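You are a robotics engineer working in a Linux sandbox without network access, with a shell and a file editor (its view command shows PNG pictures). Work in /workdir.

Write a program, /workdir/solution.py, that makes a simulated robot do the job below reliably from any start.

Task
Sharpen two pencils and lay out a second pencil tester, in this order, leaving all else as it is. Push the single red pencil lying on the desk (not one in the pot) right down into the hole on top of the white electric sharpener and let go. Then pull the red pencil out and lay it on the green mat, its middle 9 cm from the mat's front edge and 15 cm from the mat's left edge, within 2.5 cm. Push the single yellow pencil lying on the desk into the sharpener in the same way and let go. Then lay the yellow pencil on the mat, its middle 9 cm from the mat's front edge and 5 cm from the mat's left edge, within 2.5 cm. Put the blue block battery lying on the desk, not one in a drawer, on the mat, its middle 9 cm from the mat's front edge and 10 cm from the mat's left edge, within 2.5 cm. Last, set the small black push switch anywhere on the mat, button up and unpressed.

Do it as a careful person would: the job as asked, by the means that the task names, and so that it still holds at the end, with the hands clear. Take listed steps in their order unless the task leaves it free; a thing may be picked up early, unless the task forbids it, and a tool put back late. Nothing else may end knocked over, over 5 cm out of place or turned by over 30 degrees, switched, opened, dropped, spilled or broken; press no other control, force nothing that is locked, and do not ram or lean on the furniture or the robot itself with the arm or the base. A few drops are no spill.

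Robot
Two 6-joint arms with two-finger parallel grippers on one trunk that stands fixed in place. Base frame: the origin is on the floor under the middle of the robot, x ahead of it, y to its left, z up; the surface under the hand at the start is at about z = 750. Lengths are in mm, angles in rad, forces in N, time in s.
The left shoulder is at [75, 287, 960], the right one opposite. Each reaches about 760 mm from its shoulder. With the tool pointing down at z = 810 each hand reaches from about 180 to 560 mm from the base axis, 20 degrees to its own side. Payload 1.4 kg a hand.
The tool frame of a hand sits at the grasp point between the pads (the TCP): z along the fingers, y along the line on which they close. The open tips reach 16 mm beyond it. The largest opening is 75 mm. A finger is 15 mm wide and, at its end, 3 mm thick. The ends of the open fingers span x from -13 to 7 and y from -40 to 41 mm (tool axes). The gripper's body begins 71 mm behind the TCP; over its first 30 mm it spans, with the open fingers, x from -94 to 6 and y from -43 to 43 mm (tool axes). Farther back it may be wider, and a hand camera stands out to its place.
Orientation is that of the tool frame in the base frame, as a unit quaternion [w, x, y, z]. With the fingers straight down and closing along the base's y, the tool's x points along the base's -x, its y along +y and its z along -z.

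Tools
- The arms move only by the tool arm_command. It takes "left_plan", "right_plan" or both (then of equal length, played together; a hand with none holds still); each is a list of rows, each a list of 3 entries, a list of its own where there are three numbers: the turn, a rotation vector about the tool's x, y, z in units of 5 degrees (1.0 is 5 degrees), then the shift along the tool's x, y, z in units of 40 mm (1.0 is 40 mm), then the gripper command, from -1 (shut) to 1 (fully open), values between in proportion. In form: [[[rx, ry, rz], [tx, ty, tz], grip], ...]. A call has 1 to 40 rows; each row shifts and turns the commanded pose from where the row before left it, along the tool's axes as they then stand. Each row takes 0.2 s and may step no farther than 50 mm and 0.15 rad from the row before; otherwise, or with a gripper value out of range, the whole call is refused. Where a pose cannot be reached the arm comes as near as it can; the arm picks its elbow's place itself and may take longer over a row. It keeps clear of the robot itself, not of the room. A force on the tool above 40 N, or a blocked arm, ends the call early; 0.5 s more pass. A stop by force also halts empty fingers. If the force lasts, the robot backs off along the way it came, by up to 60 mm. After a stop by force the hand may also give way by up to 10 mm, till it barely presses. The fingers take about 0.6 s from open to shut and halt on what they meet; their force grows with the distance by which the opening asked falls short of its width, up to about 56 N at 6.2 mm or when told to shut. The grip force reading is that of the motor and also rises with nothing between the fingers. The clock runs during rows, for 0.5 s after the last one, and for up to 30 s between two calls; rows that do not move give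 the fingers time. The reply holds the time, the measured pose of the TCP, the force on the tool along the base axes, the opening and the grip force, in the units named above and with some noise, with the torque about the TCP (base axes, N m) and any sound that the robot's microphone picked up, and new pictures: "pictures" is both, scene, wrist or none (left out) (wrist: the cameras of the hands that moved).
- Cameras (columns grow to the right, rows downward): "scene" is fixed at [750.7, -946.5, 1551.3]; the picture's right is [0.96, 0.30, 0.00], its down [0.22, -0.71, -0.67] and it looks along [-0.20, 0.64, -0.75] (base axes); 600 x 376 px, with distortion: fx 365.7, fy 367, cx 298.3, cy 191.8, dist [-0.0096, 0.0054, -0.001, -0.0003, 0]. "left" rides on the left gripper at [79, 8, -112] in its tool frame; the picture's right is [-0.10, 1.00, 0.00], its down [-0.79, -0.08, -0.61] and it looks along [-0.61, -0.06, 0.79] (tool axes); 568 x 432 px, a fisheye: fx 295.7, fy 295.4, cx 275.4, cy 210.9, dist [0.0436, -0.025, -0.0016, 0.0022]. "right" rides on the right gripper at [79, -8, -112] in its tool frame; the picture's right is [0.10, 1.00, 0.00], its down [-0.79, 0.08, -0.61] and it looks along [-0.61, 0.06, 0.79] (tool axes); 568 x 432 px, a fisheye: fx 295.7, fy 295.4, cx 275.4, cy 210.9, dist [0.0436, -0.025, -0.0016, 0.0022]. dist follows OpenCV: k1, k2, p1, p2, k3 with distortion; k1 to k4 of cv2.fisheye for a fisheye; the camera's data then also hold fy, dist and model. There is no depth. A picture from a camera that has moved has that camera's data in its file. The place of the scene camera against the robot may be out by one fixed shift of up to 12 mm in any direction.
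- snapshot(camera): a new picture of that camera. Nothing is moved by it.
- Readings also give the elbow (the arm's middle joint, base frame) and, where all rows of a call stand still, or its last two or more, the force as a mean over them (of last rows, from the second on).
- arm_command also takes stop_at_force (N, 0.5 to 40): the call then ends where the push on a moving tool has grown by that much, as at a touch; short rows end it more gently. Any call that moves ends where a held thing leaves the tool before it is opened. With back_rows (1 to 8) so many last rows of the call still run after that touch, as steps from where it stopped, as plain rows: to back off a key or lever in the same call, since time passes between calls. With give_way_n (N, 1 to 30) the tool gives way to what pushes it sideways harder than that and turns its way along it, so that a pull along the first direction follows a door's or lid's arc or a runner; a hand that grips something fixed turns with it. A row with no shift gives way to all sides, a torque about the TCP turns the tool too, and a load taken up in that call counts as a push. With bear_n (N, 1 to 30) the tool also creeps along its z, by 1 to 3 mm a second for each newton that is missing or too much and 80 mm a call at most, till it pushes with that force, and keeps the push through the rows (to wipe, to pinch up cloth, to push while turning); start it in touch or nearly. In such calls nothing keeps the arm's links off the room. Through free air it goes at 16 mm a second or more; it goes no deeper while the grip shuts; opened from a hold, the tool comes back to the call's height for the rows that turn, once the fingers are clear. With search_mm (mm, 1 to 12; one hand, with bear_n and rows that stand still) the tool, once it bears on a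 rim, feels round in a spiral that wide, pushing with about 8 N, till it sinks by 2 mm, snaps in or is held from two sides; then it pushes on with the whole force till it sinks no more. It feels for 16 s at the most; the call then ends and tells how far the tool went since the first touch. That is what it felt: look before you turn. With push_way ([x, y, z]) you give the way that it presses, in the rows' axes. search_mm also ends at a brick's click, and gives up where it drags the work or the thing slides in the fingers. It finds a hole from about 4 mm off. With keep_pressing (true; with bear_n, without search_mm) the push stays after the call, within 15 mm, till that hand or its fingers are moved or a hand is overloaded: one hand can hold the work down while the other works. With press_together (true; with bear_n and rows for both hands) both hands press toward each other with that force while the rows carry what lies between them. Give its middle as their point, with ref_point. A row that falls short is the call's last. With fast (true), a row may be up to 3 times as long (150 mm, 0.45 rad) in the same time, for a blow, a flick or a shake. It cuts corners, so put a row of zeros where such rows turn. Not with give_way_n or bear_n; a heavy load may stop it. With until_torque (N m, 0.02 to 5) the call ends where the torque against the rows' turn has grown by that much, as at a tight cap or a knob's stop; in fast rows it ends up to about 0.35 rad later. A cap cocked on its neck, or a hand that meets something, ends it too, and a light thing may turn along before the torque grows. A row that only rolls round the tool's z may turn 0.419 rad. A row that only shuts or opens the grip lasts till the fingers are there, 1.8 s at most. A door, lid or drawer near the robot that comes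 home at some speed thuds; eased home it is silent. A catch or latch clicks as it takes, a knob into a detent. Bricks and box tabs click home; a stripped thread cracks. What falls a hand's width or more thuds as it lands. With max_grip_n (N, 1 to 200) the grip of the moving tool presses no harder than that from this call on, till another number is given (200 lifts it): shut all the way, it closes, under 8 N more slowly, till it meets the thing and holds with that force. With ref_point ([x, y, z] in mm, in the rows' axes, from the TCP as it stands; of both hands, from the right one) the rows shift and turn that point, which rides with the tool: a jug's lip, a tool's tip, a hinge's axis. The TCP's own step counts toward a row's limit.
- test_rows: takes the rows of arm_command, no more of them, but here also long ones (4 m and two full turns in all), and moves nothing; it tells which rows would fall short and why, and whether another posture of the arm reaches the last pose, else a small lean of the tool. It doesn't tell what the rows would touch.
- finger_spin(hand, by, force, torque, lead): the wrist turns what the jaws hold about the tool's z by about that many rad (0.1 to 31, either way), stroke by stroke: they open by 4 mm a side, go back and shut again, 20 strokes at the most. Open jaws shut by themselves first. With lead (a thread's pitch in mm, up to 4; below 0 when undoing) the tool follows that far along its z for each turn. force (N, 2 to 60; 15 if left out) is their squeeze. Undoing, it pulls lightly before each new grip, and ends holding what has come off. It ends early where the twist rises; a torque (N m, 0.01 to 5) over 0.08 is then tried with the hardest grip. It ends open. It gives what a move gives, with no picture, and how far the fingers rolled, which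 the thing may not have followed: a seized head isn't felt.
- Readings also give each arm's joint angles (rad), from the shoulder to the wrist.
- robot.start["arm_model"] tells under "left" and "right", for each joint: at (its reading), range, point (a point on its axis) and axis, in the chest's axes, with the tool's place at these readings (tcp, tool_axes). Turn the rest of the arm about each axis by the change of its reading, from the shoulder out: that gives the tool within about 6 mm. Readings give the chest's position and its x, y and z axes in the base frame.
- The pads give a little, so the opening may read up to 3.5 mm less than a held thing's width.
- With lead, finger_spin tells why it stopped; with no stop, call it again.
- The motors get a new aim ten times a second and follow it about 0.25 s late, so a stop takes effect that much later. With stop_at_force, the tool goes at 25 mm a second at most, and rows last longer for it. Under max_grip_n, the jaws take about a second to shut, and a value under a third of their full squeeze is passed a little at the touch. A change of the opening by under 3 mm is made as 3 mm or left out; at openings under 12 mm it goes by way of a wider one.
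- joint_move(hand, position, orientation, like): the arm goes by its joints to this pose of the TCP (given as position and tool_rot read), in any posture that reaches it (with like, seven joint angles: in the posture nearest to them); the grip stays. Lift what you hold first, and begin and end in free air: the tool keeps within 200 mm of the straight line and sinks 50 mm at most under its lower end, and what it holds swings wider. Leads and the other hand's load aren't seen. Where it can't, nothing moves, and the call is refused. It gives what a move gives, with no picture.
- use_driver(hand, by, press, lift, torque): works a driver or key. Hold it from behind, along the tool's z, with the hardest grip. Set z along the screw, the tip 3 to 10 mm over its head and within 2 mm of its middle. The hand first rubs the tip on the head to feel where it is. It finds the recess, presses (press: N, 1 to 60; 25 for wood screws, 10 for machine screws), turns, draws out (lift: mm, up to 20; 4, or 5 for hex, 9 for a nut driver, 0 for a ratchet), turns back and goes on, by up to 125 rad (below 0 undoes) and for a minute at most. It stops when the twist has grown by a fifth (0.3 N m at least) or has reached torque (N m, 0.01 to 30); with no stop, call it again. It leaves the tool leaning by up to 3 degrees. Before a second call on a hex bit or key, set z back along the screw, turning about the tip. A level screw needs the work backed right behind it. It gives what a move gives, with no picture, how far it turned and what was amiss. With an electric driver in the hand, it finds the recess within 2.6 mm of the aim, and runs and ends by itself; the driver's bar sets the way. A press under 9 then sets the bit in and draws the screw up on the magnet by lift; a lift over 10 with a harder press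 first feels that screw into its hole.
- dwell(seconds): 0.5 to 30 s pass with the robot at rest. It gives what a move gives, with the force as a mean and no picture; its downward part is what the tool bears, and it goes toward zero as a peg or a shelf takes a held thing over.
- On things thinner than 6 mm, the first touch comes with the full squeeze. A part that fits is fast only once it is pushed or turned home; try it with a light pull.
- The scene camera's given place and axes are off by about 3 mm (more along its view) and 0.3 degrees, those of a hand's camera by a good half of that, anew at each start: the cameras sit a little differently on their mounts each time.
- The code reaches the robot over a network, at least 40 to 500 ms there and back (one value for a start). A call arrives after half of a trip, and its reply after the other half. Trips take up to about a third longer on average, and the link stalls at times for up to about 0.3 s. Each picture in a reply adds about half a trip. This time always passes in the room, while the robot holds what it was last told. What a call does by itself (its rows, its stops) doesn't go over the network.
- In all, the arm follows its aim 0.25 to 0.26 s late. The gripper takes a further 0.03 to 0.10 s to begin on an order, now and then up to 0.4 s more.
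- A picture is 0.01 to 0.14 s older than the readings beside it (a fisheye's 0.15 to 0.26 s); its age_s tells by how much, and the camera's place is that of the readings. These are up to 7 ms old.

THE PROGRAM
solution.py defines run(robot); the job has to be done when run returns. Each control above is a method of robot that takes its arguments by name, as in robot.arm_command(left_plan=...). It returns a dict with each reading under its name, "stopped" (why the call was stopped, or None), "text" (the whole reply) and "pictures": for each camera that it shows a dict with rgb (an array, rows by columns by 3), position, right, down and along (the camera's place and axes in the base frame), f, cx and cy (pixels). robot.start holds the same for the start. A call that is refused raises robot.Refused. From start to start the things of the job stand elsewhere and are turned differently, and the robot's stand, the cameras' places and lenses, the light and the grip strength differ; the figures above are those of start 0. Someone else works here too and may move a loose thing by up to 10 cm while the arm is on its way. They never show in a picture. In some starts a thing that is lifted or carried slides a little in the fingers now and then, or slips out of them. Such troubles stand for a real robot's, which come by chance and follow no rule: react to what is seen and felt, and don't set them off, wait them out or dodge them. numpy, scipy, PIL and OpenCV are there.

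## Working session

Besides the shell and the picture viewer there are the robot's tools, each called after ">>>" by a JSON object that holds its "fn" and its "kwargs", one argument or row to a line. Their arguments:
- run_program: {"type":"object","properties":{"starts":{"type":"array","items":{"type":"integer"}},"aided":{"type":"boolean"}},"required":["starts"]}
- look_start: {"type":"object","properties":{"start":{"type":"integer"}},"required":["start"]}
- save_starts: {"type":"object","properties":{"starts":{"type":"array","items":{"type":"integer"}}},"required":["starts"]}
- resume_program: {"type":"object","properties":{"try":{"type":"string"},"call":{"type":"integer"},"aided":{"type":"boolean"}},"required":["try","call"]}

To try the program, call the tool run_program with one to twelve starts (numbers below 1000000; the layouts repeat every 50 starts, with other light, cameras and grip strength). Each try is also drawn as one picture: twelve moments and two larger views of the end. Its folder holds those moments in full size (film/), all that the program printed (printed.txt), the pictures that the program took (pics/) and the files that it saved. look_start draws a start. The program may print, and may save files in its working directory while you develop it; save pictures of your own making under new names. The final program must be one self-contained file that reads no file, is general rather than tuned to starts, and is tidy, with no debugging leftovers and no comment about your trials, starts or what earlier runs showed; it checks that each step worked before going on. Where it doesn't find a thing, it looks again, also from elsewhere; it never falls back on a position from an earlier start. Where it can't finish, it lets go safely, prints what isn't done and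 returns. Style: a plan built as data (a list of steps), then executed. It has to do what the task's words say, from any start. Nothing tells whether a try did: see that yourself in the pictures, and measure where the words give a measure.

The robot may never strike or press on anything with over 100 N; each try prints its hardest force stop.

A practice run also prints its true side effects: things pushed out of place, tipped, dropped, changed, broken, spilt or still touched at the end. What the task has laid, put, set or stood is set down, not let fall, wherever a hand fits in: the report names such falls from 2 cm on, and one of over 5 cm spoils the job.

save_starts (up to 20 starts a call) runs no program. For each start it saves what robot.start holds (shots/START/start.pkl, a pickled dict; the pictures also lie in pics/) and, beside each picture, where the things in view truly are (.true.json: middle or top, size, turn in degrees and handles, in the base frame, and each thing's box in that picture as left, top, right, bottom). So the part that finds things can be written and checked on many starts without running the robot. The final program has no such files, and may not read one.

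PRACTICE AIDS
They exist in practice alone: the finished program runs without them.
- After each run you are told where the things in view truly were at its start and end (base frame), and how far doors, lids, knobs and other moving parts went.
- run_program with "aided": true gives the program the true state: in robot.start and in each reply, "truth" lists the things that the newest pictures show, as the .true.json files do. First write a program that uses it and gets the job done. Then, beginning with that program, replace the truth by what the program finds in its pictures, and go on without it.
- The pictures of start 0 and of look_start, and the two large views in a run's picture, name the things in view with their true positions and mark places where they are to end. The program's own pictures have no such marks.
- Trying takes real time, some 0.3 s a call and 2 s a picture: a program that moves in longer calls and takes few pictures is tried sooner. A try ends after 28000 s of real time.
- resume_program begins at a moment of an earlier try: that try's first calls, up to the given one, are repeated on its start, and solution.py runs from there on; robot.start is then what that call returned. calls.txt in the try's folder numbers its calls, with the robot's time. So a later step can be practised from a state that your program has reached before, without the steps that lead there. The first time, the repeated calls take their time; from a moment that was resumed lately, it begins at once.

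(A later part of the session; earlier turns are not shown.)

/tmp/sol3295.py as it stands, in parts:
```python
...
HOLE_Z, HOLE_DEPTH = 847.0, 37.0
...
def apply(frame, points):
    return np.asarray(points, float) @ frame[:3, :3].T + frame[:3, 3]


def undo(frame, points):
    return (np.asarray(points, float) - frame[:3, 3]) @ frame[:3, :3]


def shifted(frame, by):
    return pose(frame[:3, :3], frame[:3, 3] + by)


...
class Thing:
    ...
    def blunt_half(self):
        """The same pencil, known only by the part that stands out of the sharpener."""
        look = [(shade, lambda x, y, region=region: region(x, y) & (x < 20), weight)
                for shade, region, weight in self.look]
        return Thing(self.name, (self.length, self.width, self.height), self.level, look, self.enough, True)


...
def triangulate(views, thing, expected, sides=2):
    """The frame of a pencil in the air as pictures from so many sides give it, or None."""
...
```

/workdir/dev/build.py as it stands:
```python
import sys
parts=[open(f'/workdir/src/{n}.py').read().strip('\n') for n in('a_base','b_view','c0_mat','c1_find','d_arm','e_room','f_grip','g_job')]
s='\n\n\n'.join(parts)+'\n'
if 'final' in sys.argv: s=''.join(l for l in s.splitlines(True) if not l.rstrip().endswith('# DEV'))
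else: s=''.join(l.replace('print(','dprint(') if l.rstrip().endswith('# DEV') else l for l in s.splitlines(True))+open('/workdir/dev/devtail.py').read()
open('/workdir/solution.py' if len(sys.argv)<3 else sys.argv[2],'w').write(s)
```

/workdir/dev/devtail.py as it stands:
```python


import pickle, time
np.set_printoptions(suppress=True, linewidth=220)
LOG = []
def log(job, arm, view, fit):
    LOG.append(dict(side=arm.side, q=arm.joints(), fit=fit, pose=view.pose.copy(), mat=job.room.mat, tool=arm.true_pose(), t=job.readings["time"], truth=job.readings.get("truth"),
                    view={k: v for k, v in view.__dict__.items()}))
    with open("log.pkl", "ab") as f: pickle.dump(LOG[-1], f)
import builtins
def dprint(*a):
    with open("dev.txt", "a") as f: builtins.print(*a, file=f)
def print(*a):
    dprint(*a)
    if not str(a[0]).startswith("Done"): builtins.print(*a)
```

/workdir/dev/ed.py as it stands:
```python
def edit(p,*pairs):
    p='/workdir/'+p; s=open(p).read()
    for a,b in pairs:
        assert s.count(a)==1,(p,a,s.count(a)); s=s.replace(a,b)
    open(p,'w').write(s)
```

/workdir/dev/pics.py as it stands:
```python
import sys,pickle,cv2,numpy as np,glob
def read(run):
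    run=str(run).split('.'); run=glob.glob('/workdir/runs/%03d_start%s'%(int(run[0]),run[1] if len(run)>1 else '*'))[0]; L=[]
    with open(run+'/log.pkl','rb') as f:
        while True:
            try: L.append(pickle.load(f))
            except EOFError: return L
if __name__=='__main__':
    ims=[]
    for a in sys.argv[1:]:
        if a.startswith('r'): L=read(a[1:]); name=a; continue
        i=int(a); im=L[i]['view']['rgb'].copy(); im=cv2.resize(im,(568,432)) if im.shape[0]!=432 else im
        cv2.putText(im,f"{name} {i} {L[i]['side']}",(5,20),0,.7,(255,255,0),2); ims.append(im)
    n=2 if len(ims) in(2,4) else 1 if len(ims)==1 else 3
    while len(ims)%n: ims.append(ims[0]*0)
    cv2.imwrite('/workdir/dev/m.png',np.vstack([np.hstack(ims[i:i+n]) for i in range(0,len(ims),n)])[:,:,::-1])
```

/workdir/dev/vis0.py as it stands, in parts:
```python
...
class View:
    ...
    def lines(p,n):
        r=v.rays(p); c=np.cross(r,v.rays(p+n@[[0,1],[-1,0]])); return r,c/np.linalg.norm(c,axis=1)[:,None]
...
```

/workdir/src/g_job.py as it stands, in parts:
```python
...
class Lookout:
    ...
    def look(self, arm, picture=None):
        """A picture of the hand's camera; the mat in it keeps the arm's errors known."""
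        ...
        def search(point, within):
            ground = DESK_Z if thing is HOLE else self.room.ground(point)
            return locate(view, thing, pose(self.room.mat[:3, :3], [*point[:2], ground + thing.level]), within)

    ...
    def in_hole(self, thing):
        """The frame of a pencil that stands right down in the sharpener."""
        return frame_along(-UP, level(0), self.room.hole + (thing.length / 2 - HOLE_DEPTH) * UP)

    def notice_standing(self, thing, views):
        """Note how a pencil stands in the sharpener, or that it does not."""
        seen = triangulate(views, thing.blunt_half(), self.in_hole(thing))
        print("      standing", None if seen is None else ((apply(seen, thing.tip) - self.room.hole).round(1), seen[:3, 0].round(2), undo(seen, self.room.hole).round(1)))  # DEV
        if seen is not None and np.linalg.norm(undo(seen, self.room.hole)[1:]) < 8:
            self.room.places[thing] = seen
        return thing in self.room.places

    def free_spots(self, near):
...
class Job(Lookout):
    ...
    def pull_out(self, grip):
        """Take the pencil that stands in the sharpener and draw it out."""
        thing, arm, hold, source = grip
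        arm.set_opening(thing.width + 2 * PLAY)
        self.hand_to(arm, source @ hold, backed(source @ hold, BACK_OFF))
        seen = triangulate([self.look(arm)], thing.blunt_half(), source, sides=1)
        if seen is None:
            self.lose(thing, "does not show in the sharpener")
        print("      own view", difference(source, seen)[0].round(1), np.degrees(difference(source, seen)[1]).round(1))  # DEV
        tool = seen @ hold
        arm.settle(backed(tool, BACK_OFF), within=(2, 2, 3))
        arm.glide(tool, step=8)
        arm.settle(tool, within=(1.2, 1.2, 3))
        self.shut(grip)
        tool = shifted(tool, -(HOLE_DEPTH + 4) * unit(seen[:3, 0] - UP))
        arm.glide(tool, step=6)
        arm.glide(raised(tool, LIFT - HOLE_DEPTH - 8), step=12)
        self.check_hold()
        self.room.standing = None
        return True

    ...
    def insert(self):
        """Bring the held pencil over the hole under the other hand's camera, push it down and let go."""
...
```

>>> {"fn": "run_program", "kwargs": {
  "starts": [1,4,9,25],
  "aided": true
}}

```text
start 1: the program ran to its end; ended at 394 s after 182 calls; force stops 0; side effects: none; picture: runs/016_start1/film.png
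truly, at the start (base frame, mm): blunt pencil middle [301.0, 87.0, 753.0], turned 0.0 degrees; sharpener hole top [490.0, 270.0, 810.0], turned -90.0 degrees; craft mat middle [666.0, -200.0, 751.0], turned -90.0 degrees; blunt pencil middle [339.0, 115.0, 753.0], turned 180.0 degrees; block battery middle [374.0, 0.0, 759.0], turned -90.0 degrees; push switch middle [217.0, -20.0, 753.0], turned 62.0 degrees; electric pencil sharpener middle [490.0, 270.0, 798.0], turned -90.0 degrees; shavings drawer middle [475.0, 270.0, 764.0], slid to 0.0 (shut 0.0, open 48.0); beech block middle [403.0, 411.0, 754.0], turned -103.0 degrees; acrylic bar middle [437.0, 394.0, 752.0], turned -88.0 degrees; steel bar middle [471.0, 418.0, 752.0], turned -96.0 degrees; copper strip middle [505.0, 400.0, 751.0], turned -81.0 degrees; glued pencil middle [627.0, -118.0, 762.0], turned 9.0 degrees; glued pencil middle [631.0, -152.0, 762.0], turned 9.0 degrees; release card middle [501.0, -380.0, 753.0], turned -87.0 degrees
truly, at the end (base frame, mm): blunt pencil middle [527.0, -54.0, 756.0], turned -2.0 degrees; sharpener hole top [490.0, 270.0, 810.0], turned -90.0 degrees; craft mat middle [666.0, -200.0, 751.0], turned -90.0 degrees; blunt pencil middle [530.0, 46.0, 756.0], turned 0.0 degrees; block battery middle [533.0, 3.0, 762.0], turned -88.0 degrees; push switch middle [480.0, -180.0, 756.0], turned -1.0 degrees; beech block middle [403.0, 411.0, 754.0], turned -103.0 degrees; acrylic bar middle [437.0, 394.0, 752.0], turned -88.0 degrees; electric pencil sharpener middle [490.0, 270.0, 798.0], turned -90.0 degrees; shavings drawer middle [475.0, 270.0, 764.0], slid to 0.0 (shut 0.0, open 48.0); steel bar middle [471.0, 418.0, 752.0], turned -96.0 degrees; brass wool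 tin middle [420.0, -525.0, 766.0], turned -90.0 degrees; tape strip middle [499.0, -347.0, 754.0], its own corners [[480.0, -337.0, 754.0], [479.0, -356.0, 754.0], [518.0, -357.0, 758.0], [518.0, -338.0, 758.0]], 100% lying open; tape strip middle [501.0, -380.0, 754.0], its own corners [[481.0, -371.0, 754.0], [481.0, -390.0, 754.0], [520.0, -389.0, 758.0], [520.0, -370.0, 758.0]], 100% lying open; release card middle [501.0, -380.0, 753.0], turned -87.0 degrees; glass test dish middle [445.0, 520.0, 765.0], turned -90.0 degrees
truly, parts that move: shavings drawer slides from 0 (shut) to 48 (open) mm: 0 at the start, 0 to 0 on the way, 0 at the end; tester button slides from 0 (shut) to 2 (open) mm: -0 at the start, -0 to -0 on the way, -0 at the end; push switch button slides from 0 (shut) to 2 (open) mm: -0 at the start, -0 to -0 on the way, -0 at the end; top right parts cabinet drawer slides from 0 (shut) to 125 (open) mm: 0 at the start, 0 to 0 on the way, 0 at the end

start 4: the program ran to its end; ended at 330 s after 190 calls; force stops 0; side effects: none; picture: runs/016_start4/film.png
truly, at the start (base frame, mm): blunt pencil middle [398.0, -110.0, 753.0], turned 0.0 degrees; sharpener hole top [540.0, 120.0, 810.0], turned -90.0 degrees; craft mat middle [716.0, -350.0, 751.0], turned -90.0 degrees; blunt pencil middle [391.0, -79.0, 753.0], turned 180.0 degrees; block battery middle [424.0, -150.0, 759.0], turned -90.0 degrees; push switch middle [286.0, -215.0, 753.0], turned -44.0 degrees; electric pencil sharpener middle [540.0, 120.0, 798.0], turned -90.0 degrees; shavings drawer middle [525.0, 120.0, 764.0], slid to 0.0 (shut 0.0, open 48.0); beech block middle [453.0, 261.0, 754.0], turned -103.0 degrees; acrylic bar middle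 [487.0, 244.0, 752.0], turned -88.0 degrees; steel bar middle [521.0, 268.0, 752.0], turned -96.0 degrees; copper strip middle [555.0, 250.0, 751.0], turned -81.0 degrees; release card middle [551.0, -530.0, 753.0], turned -87.0 degrees
truly, at the end (base frame, mm): blunt pencil middle [588.0, -203.0, 756.0], turned 158.0 degrees; sharpener hole top [540.0, 120.0, 810.0], turned -90.0 degrees; craft mat middle [716.0, -350.0, 751.0], turned -90.0 degrees; blunt pencil middle [584.0, -108.0, 756.0], turned 1.0 degrees; block battery middle [593.0, -150.0, 762.0], turned -90.0 degrees; push switch middle [531.0, -236.0, 756.0], turned -91.0 degrees; finished pencil tester middle [322.0, 500.0, 762.0], turned -90.0 degrees; beech block middle [453.0, 261.0, 754.0], turned -103.0 degrees; glass test dish middle [495.0, 370.0, 765.0], turned -90.0 degrees; water beaker middle [490.0, 475.0, 796.0], turned -90.0 degrees; acrylic bar middle [487.0, 244.0, 752.0], turned -88.0 degrees; steel bar middle [521.0, 268.0, 752.0], turned -96.0 degrees; roll of clear tape middle [470.0, 565.0, 759.0], turned -90.0 degrees; copper strip middle [555.0, 250.0, 751.0], turned -81.0 degrees; electric pencil sharpener middle [540.0, 120.0, 798.0], turned -90.0 degrees; tape strip middle [549.0, -497.0, 754.0], its own corners [[529.0, -487.0, 754.0], [529.0, -506.0, 754.0], [568.0, -507.0, 758.0], [568.0, -488.0, 758.0]], 100% lying open
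truly, parts that move: shavings drawer slides from 0 (shut) to 48 (open) mm: 0 at the start, 0 to 0 on the way, 0 at the end; push switch button slides from 0 (shut) to 2 (open) mm: -0 at the start, -0 to -0 on the way, -0 at the end; sharpener power switch turns from -10 (shut) to 10 (open) degrees: 10 at the start, 10 to 10 on the way, 10 at the end; top right parts cabinet drawer slides from 0 (shut) to 125 (open) mm: 0 at the start, 0 to 0 on the way, 0 at the end; tester button slides from 0 (shut) to 2 (open) mm: -0 at the start, -0 to -0 on the way, -0 at the end; middle right parts cabinet drawer slides from 0 (shut) to 125 (open) mm: 0 at the start, 0 to 0 on the way, 0 at the end

start 9: the program ran to its end; ended at 370 s after 204 calls; force stops 0; side effects: none; picture: runs/016_start9/film.png
truly, at the start (base frame, mm): blunt pencil middle [302.0, 218.0, 753.0], turned 45.0 degrees; sharpener hole top [262.0, 502.0, 810.0], turned -45.0 degrees; craft mat middle [718.0, 294.0, 751.0], turned -45.0 degrees; blunt pencil middle [251.0, 282.0, 753.0], turned -135.0 degrees; block battery middle [371.0, 229.0, 759.0], turned -45.0 degrees; push switch middle [223.0, 60.0, 753.0], turned -9.0 degrees; push switch button middle [223.0, 60.0, 759.0], slid to -0.0 (shut 0.0, open 2.0); electric pencil sharpener middle [262.0, 502.0, 798.0], turned -45.0 degrees; shavings drawer middle [251.0, 491.0, 764.0], slid to 0.0 (shut 0.0, open 48.0); acrylic bar middle [136.0, 552.0, 752.0], turned -43.0 degrees; beech block middle [100.0, 540.0, 754.0], turned -58.0 degrees; block battery middle [470.0, 590.0, 774.0], turned -60.0 degrees; sharpener cord middle [375.0, 626.0, 763.0]; copper strip middle [180.0, 605.0, 751.0], turned -36.0 degrees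; steel bar middle [144.0, 593.0, 752.0], turned -51.0 degrees; glued pencil middle [633.0, 325.0, 762.0], turned 54.0 degrees
truly, at the end (base frame, mm): blunt pencil middle [517.0, 299.0, 756.0], turned 44.0 degrees; sharpener hole top [262.0, 502.0, 810.0], turned -45.0 degrees; craft mat middle [718.0, 294.0, 751.0], turned -45.0 degrees; blunt pencil middle [447.0, 369.0, 756.0], turned 44.0 degrees; block battery middle [482.0, 341.0, 762.0], turned -44.0 degrees; push switch middle [517.0, 236.0, 756.0], turned 90.0 degrees; electric pencil sharpener middle [262.0, 502.0, 798.0], turned -45.0 degrees; shavings drawer middle [251.0, 491.0, 764.0], slid to 0.0 (shut 0.0, open 48.0); acrylic bar middle [136.0, 552.0, 752.0], turned -43.0 degrees; beech block middle [100.0, 540.0, 754.0], turned -58.0 degrees; steel bar middle [144.0, 593.0, 752.0], turned -51.0 degrees; push switch button middle [517.0, 236.0, 762.0], slid to -0.0 (shut 0.0, open 2.0); sharpener cord middle [375.0, 626.0, 763.0]; block battery middle [470.0, 590.0, 774.0], turned -60.0 degrees; glass test dish middle [53.0, 647.0, 765.0], turned -45.0 degrees
truly, parts that move: push switch button slides from 0 (shut) to 2 (open) mm: -0 at the start, -0 to -0 on the way, -0 at the end; shavings drawer slides from 0 (shut) to 48 (open) mm: 0 at the start, 0 to 0 on the way, 0 at the end; lamp button slides from 0 (shut) to 3 (open) mm: -0 at the start, -0 to -0 on the way, -0 at the end; sharpener power switch turns from -10 (shut) to 10 (open) degrees: 10 at the start, 10 to 10 on the way, 10 at the end

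start 25: the program ran to its end; ended at 342 s after 184 calls; force stops 0; side effects: none; picture: runs/016_start25/film.png
truly, at the start (base frame, mm): blunt pencil middle [353.0, -65.0, 753.0], turned 0.0 degrees; sharpener hole top [490.0, 170.0, 810.0], turned -90.0 degrees; craft mat middle [666.0, -300.0, 751.0], turned -90.0 degrees; blunt pencil middle [351.0, 10.0, 753.0], turned 180.0 degrees; block battery middle [374.0, -100.0, 759.0], turned -90.0 degrees; push switch middle [202.0, -56.0, 753.0], turned -82.0 degrees; electric pencil sharpener middle [490.0, 170.0, 798.0], turned -90.0 degrees; shavings drawer middle [475.0, 170.0, 764.0], slid to 0.0 (shut 0.0, open 48.0); beech block middle [403.0, 311.0, 754.0], turned -103.0 degrees; acrylic bar middle [437.0, 294.0, 752.0], turned -88.0 degrees; steel bar middle [471.0, 318.0, 752.0], turned -96.0 degrees; copper strip middle [505.0, 300.0, 751.0], turned -81.0 degrees; glued pencil middle [627.0, -218.0, 762.0], turned 9.0 degrees; glued pencil middle [631.0, -252.0, 762.0], turned 9.0 degrees
truly, at the end (base frame, mm): blunt pencil middle [533.0, -158.0, 756.0], turned -1.0 degrees; sharpener hole top [491.0, 170.0, 810.0], turned -90.0 degrees; craft mat middle [666.0, -300.0, 751.0], turned -90.0 degrees; blunt pencil middle [528.0, -55.0, 756.0], turned -1.0 degrees; block battery middle [534.0, -99.0, 762.0], turned -90.0 degrees; push switch middle [481.0, -199.0, 756.0], turned 180.0 degrees; beech block middle [403.0, 311.0, 754.0], turned -103.0 degrees; acrylic bar middle [437.0, 294.0, 752.0], turned -88.0 degrees; finished pencil tester middle [272.0, 550.0, 762.0], turned -90.0 degrees; glass test dish middle [445.0, 420.0, 765.0], turned -90.0 degrees; steel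 bar middle [471.0, 318.0, 752.0], turned -96.0 degrees; water beaker middle [440.0, 525.0, 796.0], turned -90.0 degrees; electric pencil sharpener middle [491.0, 170.0, 798.0], turned -90.0 degrees; copper strip middle [505.0, 300.0, 751.0], turned -81.0 degrees; tape strip middle [499.0, -447.0, 754.0], its own corners [[480.0, -437.0, 754.0], [479.0, -456.0, 754.0], [518.0, -457.0, 758.0], [518.0, -438.0, 758.0]], 100% lying open; shavings drawer middle [476.0, 170.0, 764.0], slid to 0.0 (shut 0.0, open 48.0)
truly, parts that move: shavings drawer slides from 0 (shut) to 48 (open) mm: 0 at the start, 0 to 0 on the way, 0 at the end; tester button slides from 0 (shut) to 2 (open) mm: -0 at the start, -0 to -0 on the way, -0 at the end; push switch button slides from 0 (shut) to 2 (open) mm: -0 at the start, -0 to -0 on the way, -0 at the end; top right parts cabinet drawer slides from 0 (shut) to 125 (open) mm: 0 at the start, 0 to 0 on the way, 0 at the end; middle right parts cabinet drawer slides from 0 (shut) to 125 (open) mm: 0 at the start, 0 to 0 on the way, 0 at the end; sharpener power switch turns from -10 (shut) to 10 (open) degrees: 10 at the start, 10 to 10 on the way, 10 at the end
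```

```bash
cd /workdir && cat > dev/summ.py <<'EOF'
import sys,glob,re; sys.path.insert(0,'/workdir/dev')
import pics,numpy as np
for d in sorted(glob.glob('/workdir/runs/%03d_*'%int(sys.argv[1]))):
    if len(sys.argv)>2 and d.split('start')[1] not in sys.argv[2:]: continue
    print('==',d.split('/')[-1]); o=[]; lines=open(d+'/dev.txt').read().split('\n'); L=pics.read(sys.argv[1]+'.'+d.split('start')[1]); last=0
    for i,l in enumerate(lines):
        w=l.split()
        if not w: continue
        num=lambda s:[float(x) for x in re.findall(r'-?\d+\.?\d*',s)]
        if w[0]=='look': last=int(w[1])
        if w[0]=='grip': n=num(l[l.index('cost'):]); o.append('%s%+.0f/%+.0f'%(re.search('left|right',l)[0][0],np.sign(n[4]),np.degrees(np.arcsin(n[1]))))
        elif w[0]=='press' and not lines[i+1].split()[:1]==['press']: n=num(l); o.append('p%d(%.0f,%.0f,%.1f;%.0fN)'%(n[0],n[1],n[2],n[3],n[6]))
        elif w[0]=='shut': o.append('w'+w[1])
        elif w[0]=='near': o.append('near'+str(num(l)[3:]))
        elif w[:2]==['in','hand']: o.append('hand'+str([round(x) for x in num(l)]))
        elif w[:2]==['in','13']: o.append('in%.0f'%num(l)[3])
        elif w[0]=='standing':
            T=L[last]['truth'] or []
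            o.append('stand%s true%s'%(num(l)[2:3],[(t['foot_top_z'][0],t['tilt']) for t in T if t['name']=='blunt pencil' and t['centre'][2]>800]))
        elif w[0]=='Trouble:' or w[0]=='heard': o.append('!!'+l.strip()[:90])
        elif w[0]=='Done:':
            if o: print('  ',last,' '.join(o))
            o=[]
    if o: print('  ',last,' '.join(o))
EOF
python3 dev/summ.py 16
```

```text
== 016_start1
   16 l-1/+8 p6(-2,1,0.0;9N) w6.6 hand[2, 0, 0, 0, 0, 0] near[0.2, -0.4, 6.6] in-13 p7(-0,2,-0.9;5N) stand[-37.2] true[(810.0, 93)]
   19 l-1/+32 w6.6 p6(0,-2,0.5;6N)
   27 l+1/+8 p6(1,-0,-0.4;6N) w6.6 hand[-3, 1, 0, 0, 0, 0] near[-0.6, -0.7, 9.7] in-15 p7(0,-1,-0.3;6N) stand[-37.9] true[(810.0, 91)]
   30 l-1/+24 w5.9 p6(3,-2,0.1;4N)
   34 r-1/+24 p6(-0,-0,0.5;7N) w25.5 p6(2,4,4.0;6N)
   39 r-1/+0 p3(2,0,1.5;4N) w11.9 p9(1,1,2.2;10N)
== 016_start25
   15 l-1/+16 p9(2,-2,-0.8;8N) w6.5 hand[2, -2, 5, 0, 0, 0] near[-0.7, -0.6, 6.3] in-15 p7(-0,0,0.6;5N) stand[-37.5] true[(810.0, 94)]
   18 l-1/+32 w6.5 p6(5,-5,-0.8;3N)
   26 r+1/-0 p6(-0,-1,-3.3;4N) w6.7 hand[-6, -1, -2, 0, 0, 0] near[-0.3, -1.6, 5.3] in-12 p7(-0,0,-2.4;4N) stand[-37.5] true[(810.0, 94)]
   29 l-1/+32 w5.8 p6(1,-2,-0.4;4N)
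   33 r-1/+16 p6(-0,0,-2.8;4N) w25.6 p6(2,1,-2.4;1N)
   41 r+1/-16 p3(1,1,-1.6;2N) w11.3 p6(0,0,-0.8;8N)
== 016_start4
   17 l-1/+24 p6(-0,-1,-1.1;5N) w6.4 hand[2, 0, 4, 0, 0, 0] near[-1.8, -0.3, 6.4] in-13 p12(1,2,-1.0;6N) stand[-38.7] true[(810.0, 96)]
   20 r+1/-8 w6.4 p6(4,0,2.1;5N)
   28 r+1/-0 p6(-0,0,1.2;6N) w6.7 hand[0, 0, -3, 0, 0, 0] near[-0.0, 0.4, 5.8] in-14 p7(0,-0,-1.9;5N) stand[-37.7] true[(810.0, 93)]
   31 l-1/+32 w6.4 p9(5,-5,-1.2;4N)
   35 r-1/+24 p6(-1,-1,1.2;13N) w25.5 p6(6,1,2.2;4N)
   42 r-1/+8 r-1/-8 p6(1,-1,2.1;18N) w11.6 p6(1,-1,1.5;6N)
== 016_start9
   15 l-1/+16 p6(-0,-0,-0.3;16N) w6.6 hand[4, 0, 0, -1, 0, 0] near[0.1, -0.4, 8.5] in-12 p7(0,0,-0.8;4N) stand[-38.8] true[(810.0, 94)]
   18 l-1/+24 w6.6 p6(2,-1,0.8;6N)
   25 l+1/+16 p6(-0,2,-0.6;10N) w5.9 hand[0, 0, -1, 0, 0, 0] near[0.2, -1.0, 8.5] in-13 p7(3,-1,0.2;7N) stand[-44.3] true[(810.0, 93)]
   28 l-1/+32 w6.4 p6(4,1,0.1;8N)
   32 l-1/+8 p6(1,-1,-0.1;9N) w25.7 p6(0,0,-0.2;6N)
   50 l-1/-8 p6(1,-0,0.0;10N) w11.4 p6(1,2,-0.4;6N)
```

```bash
cd /workdir && awk '/look 32 /,0' runs/016_start9/dev.txt | cut -c1-130 | head -64; awk '/look 24 /,/look 26 /' runs/016_start9/dev.txt | cut -c1-150
```

```text
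      look 32 left 272 [ 0.3  0.5 -0.4] [-0.1 -0.   0.2] [0.1 0.2 0.1]
      notice block battery 1.09 [  88.5 -100.    17. ] 47 
Done: put the battery on the mat
      look 33 left 276 [ 1.  -0.9 -0.6] [-0.2 -0.2  0.3] [0.4 0.7 0.7]
      notice push switch 0.56 [-106.7 -156.1    0. ] -14 
      look 34 left 279 [ 0.2 -0.7 -0.4] [ 0.2 -0.2 -0.2] [0.4 0.6 0.9]
      notice push switch 0.55 [ -47.  -172.5    0. ] 34 
      look 35 left 282 [-0.1  0.9 -1.2] [ 0.1 -0.2  0.1] [0.9 1.5 1.4]
      notice push switch 0.68 [-291.6 -115.7    0. ] -12 
      look 36 left 285 [1.1 0.1 0.9] [0.2 0.2 0.1] [0.9 1.2 1.6]
      notice push switch 0.56 [-137.8 -231.6    0. ] 16 
      look 37 left 289 [-0.  -1.3  0. ] [-0.3 -0.3 -0.1] [0.3 0.3 0.5]
      notice push switch 0.56 [85.4 34.   0. ] 12 
      look 38 left 294 [-0.  -1.1 -0.2] [-0.2 -0.1 -0.2] [1.2 2.  2.4]
      notice push switch 0.47 [258.7  87.3   0. ] 90 
      look 39 left 298 [0.5 0.4 0.3] [0.1 0.  0.2] [0.1 0.2 0.2]
      notice push switch 0.58 [ 114.5 -100.     3. ] -46 
      look 40 left 300 [0.2 0.4 0.9] [-0.1  0.1  0.1] [0.1 0.2 0.2]
      notice push switch 0.6 [114.5 -95.    3. ] 136 
      look 41 left 304 [ 1.   0.3 -1.4] [0.3 0.1 0.3] [0.2 0.4 0.4]
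      notice push switch 0.6 [125.  -96.5   3. ] 132 
      look 42 left 307 [-0.5 -1.  -0.7] [ 0.2 -0.1 -0.2] [0.2 0.4 0.3]
      notice push switch 0.6 [119. -95.   3.] 136 
      look 43 left 312 no fit
      notice push switch 0.66 [ -2.  281.5   0. ] -43 
      look 44 left 314 no fit
      notice push switch 0.63 [ -3.  310.5   0. ] -43 
      look 45 left 318 [-0.2 -1.   1.4] [0.4 0.2 0.1] [0.9 0.7 1.5]
      notice push switch 1.01 [-292.9 -115.9    0. ] -7 
      look 46 left 322 [0.4 1.8 1. ] [-0.   0.5  0.2] [0.2 0.2 0.2]
    grip push switch left cost 2.0 z [-0.14  0.   -0.99] x -1.0 along 0.0 [ 48.  35. 114.  37.  83.  38.]
      look 47 left 330 [ 0.8  1.5 -0.3] [ 0.  -0.2 -0.1] [0.8 0.9 0.9]
      notice push switch 0.97 [-292.6 -114.3    0. ] -7 
      notice yellow pencil 0.0 [-362.9  -27.9    0.5] 54 0.0
      notice red pencil 0.0 [-368.9  -41.9    0.5] 62 0.3
      notice block battery 0.25 [-198.9 -173.    14. ] 8 
      look 48 left 333 [1.6 0.7 1. ] [ 0.   0.1 -0. ] [1.4 1.4 1.2]
      notice push switch 0.95 [-291.9 -114.5    0. ] -7 
      press 3 [0.5 0.3 0.6] [-0.3, 2.2, 5.0]
      press 6 [ 1.  -0.1  0. ] [-1.0, 2.8, 9.5]
      shut 11.4 59.8
      look 49 left 350 [-0.5 -1.8  0.2] [ 0.1 -0.  -0.1] [0.1 0.2 0.1]
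      press 3 [0.9 1.8 0. ] [-0.8, 0.9, 3.8]
      press 6 [ 1.   1.5 -0.4] [3.2, 1.7, 6.2]
      look 50 left 362 [-0.1 -1.3 -0.5] [ 0.   0.2 -0.1] [0.1 0.2 0.2]
      notice push switch 0.93 [  42.3 -198.4    3. ] 92 
Done: set the push switch on the mat
      look 51 left 365 [-0.2 -1.   0. ] [ 0.1  0.  -0.1] [0.2 0.2 0.2]
      notice red pencil 0.87 [  79.  -153.1    3.5] 44 0.3
      notice yellow pencil 0.94 [ 79.  -54.1   3.5] 45 0.3
      notice block battery 0.94 [ 89. -99.  17.] 47 
      notice push switch 0.93 [  41.3 -198.     3. ] 92 
Done: check the layout
      look 24 left 195 no fit
      look 25 right 195 no fit
      ring 0.81 [ 49.7 173.1  94. ]
      sight 0.62 [18.5  2.   0. ]
      sight 0.89 [ 9.  -2.8 -0. ]
      sight 0.61 [ 7.5 -0.   0. ]
      sight 0.94 [-13.   0.   0.]
      standing (array([  0.9,  -0.3, -44.3]), array([ 0.04,  0.01, -1.  ]), array([30.7,  1. ,  1. ]))
Done: push the yellow pencil into the sharpener
    grip yellow pencil left cost 2.07 z [ 0.53  0.   -0.85] x -0.8 along -5.0 [-83.  24. 130.  46.  32.  63.]
      look 26 left 215 [-1.2  0.7  0.4] [0.1 0.  0.1] [0.8 0.6 0.9]
```

```bash
cd /workdir && python3 - <<'EOF'
import sys; sys.path.insert(0,'/workdir/dev')
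from ed import edit
edit('src/g_job.py',
('''    def notice_standing(self, thing, views):
        """Note how a pencil stands in the sharpener, or that it does not."""
        seen = triangulate(views, thing.blunt_half(), self.in_hole(thing))
''','''    def standing_in(self, views, thing, expected):
        """The frame of a pencil in the sharpener, or None; near the bottom, the hole's depth gives its height."""
        seen = triangulate(views, thing.blunt_half(), expected, min(2, len(views)))
        print("      standing", None if seen is None else ((apply(seen, thing.tip) - self.room.hole).round(1), seen[:3, 0].round(2), undo(seen, self.room.hole).round(1)))  # DEV
        if seen is None or np.linalg.norm(undo(seen, self.room.hole)[1:]) > 9:
            return None
        over = apply(seen, thing.tip)[2] - (HOLE_Z - HOLE_DEPTH)
        return shifted(seen, over * seen[:3, 0]) if over < 10 else seen

    def notice_standing(self, thing, views):
        """Note how a pencil stands in the sharpener, if it does."""
        seen = self.standing_in(views, thing, self.in_hole(thing))
'''),
("""        print("      standing", None if seen is None else ((apply(seen, thing.tip) - self.room.hole).round(1), seen[:3, 0].round(2), undo(seen, self.room.hole).round(1)))  # DEV
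        if seen is not None and np.linalg.norm(undo(seen, self.room.hole)[1:]) < 8:
            self.room.places[thing] = seen
        return thing in self.room.places
""","""        if seen is not None:
            self.room.places[thing] = seen
"""),
("seen = triangulate([self.look(arm)], thing.blunt_half(), source, sides=1)","seen = self.standing_in([self.look(arm)], thing, source)"))
EOF
python3 dev/build.py
```

```text
(no output)
```

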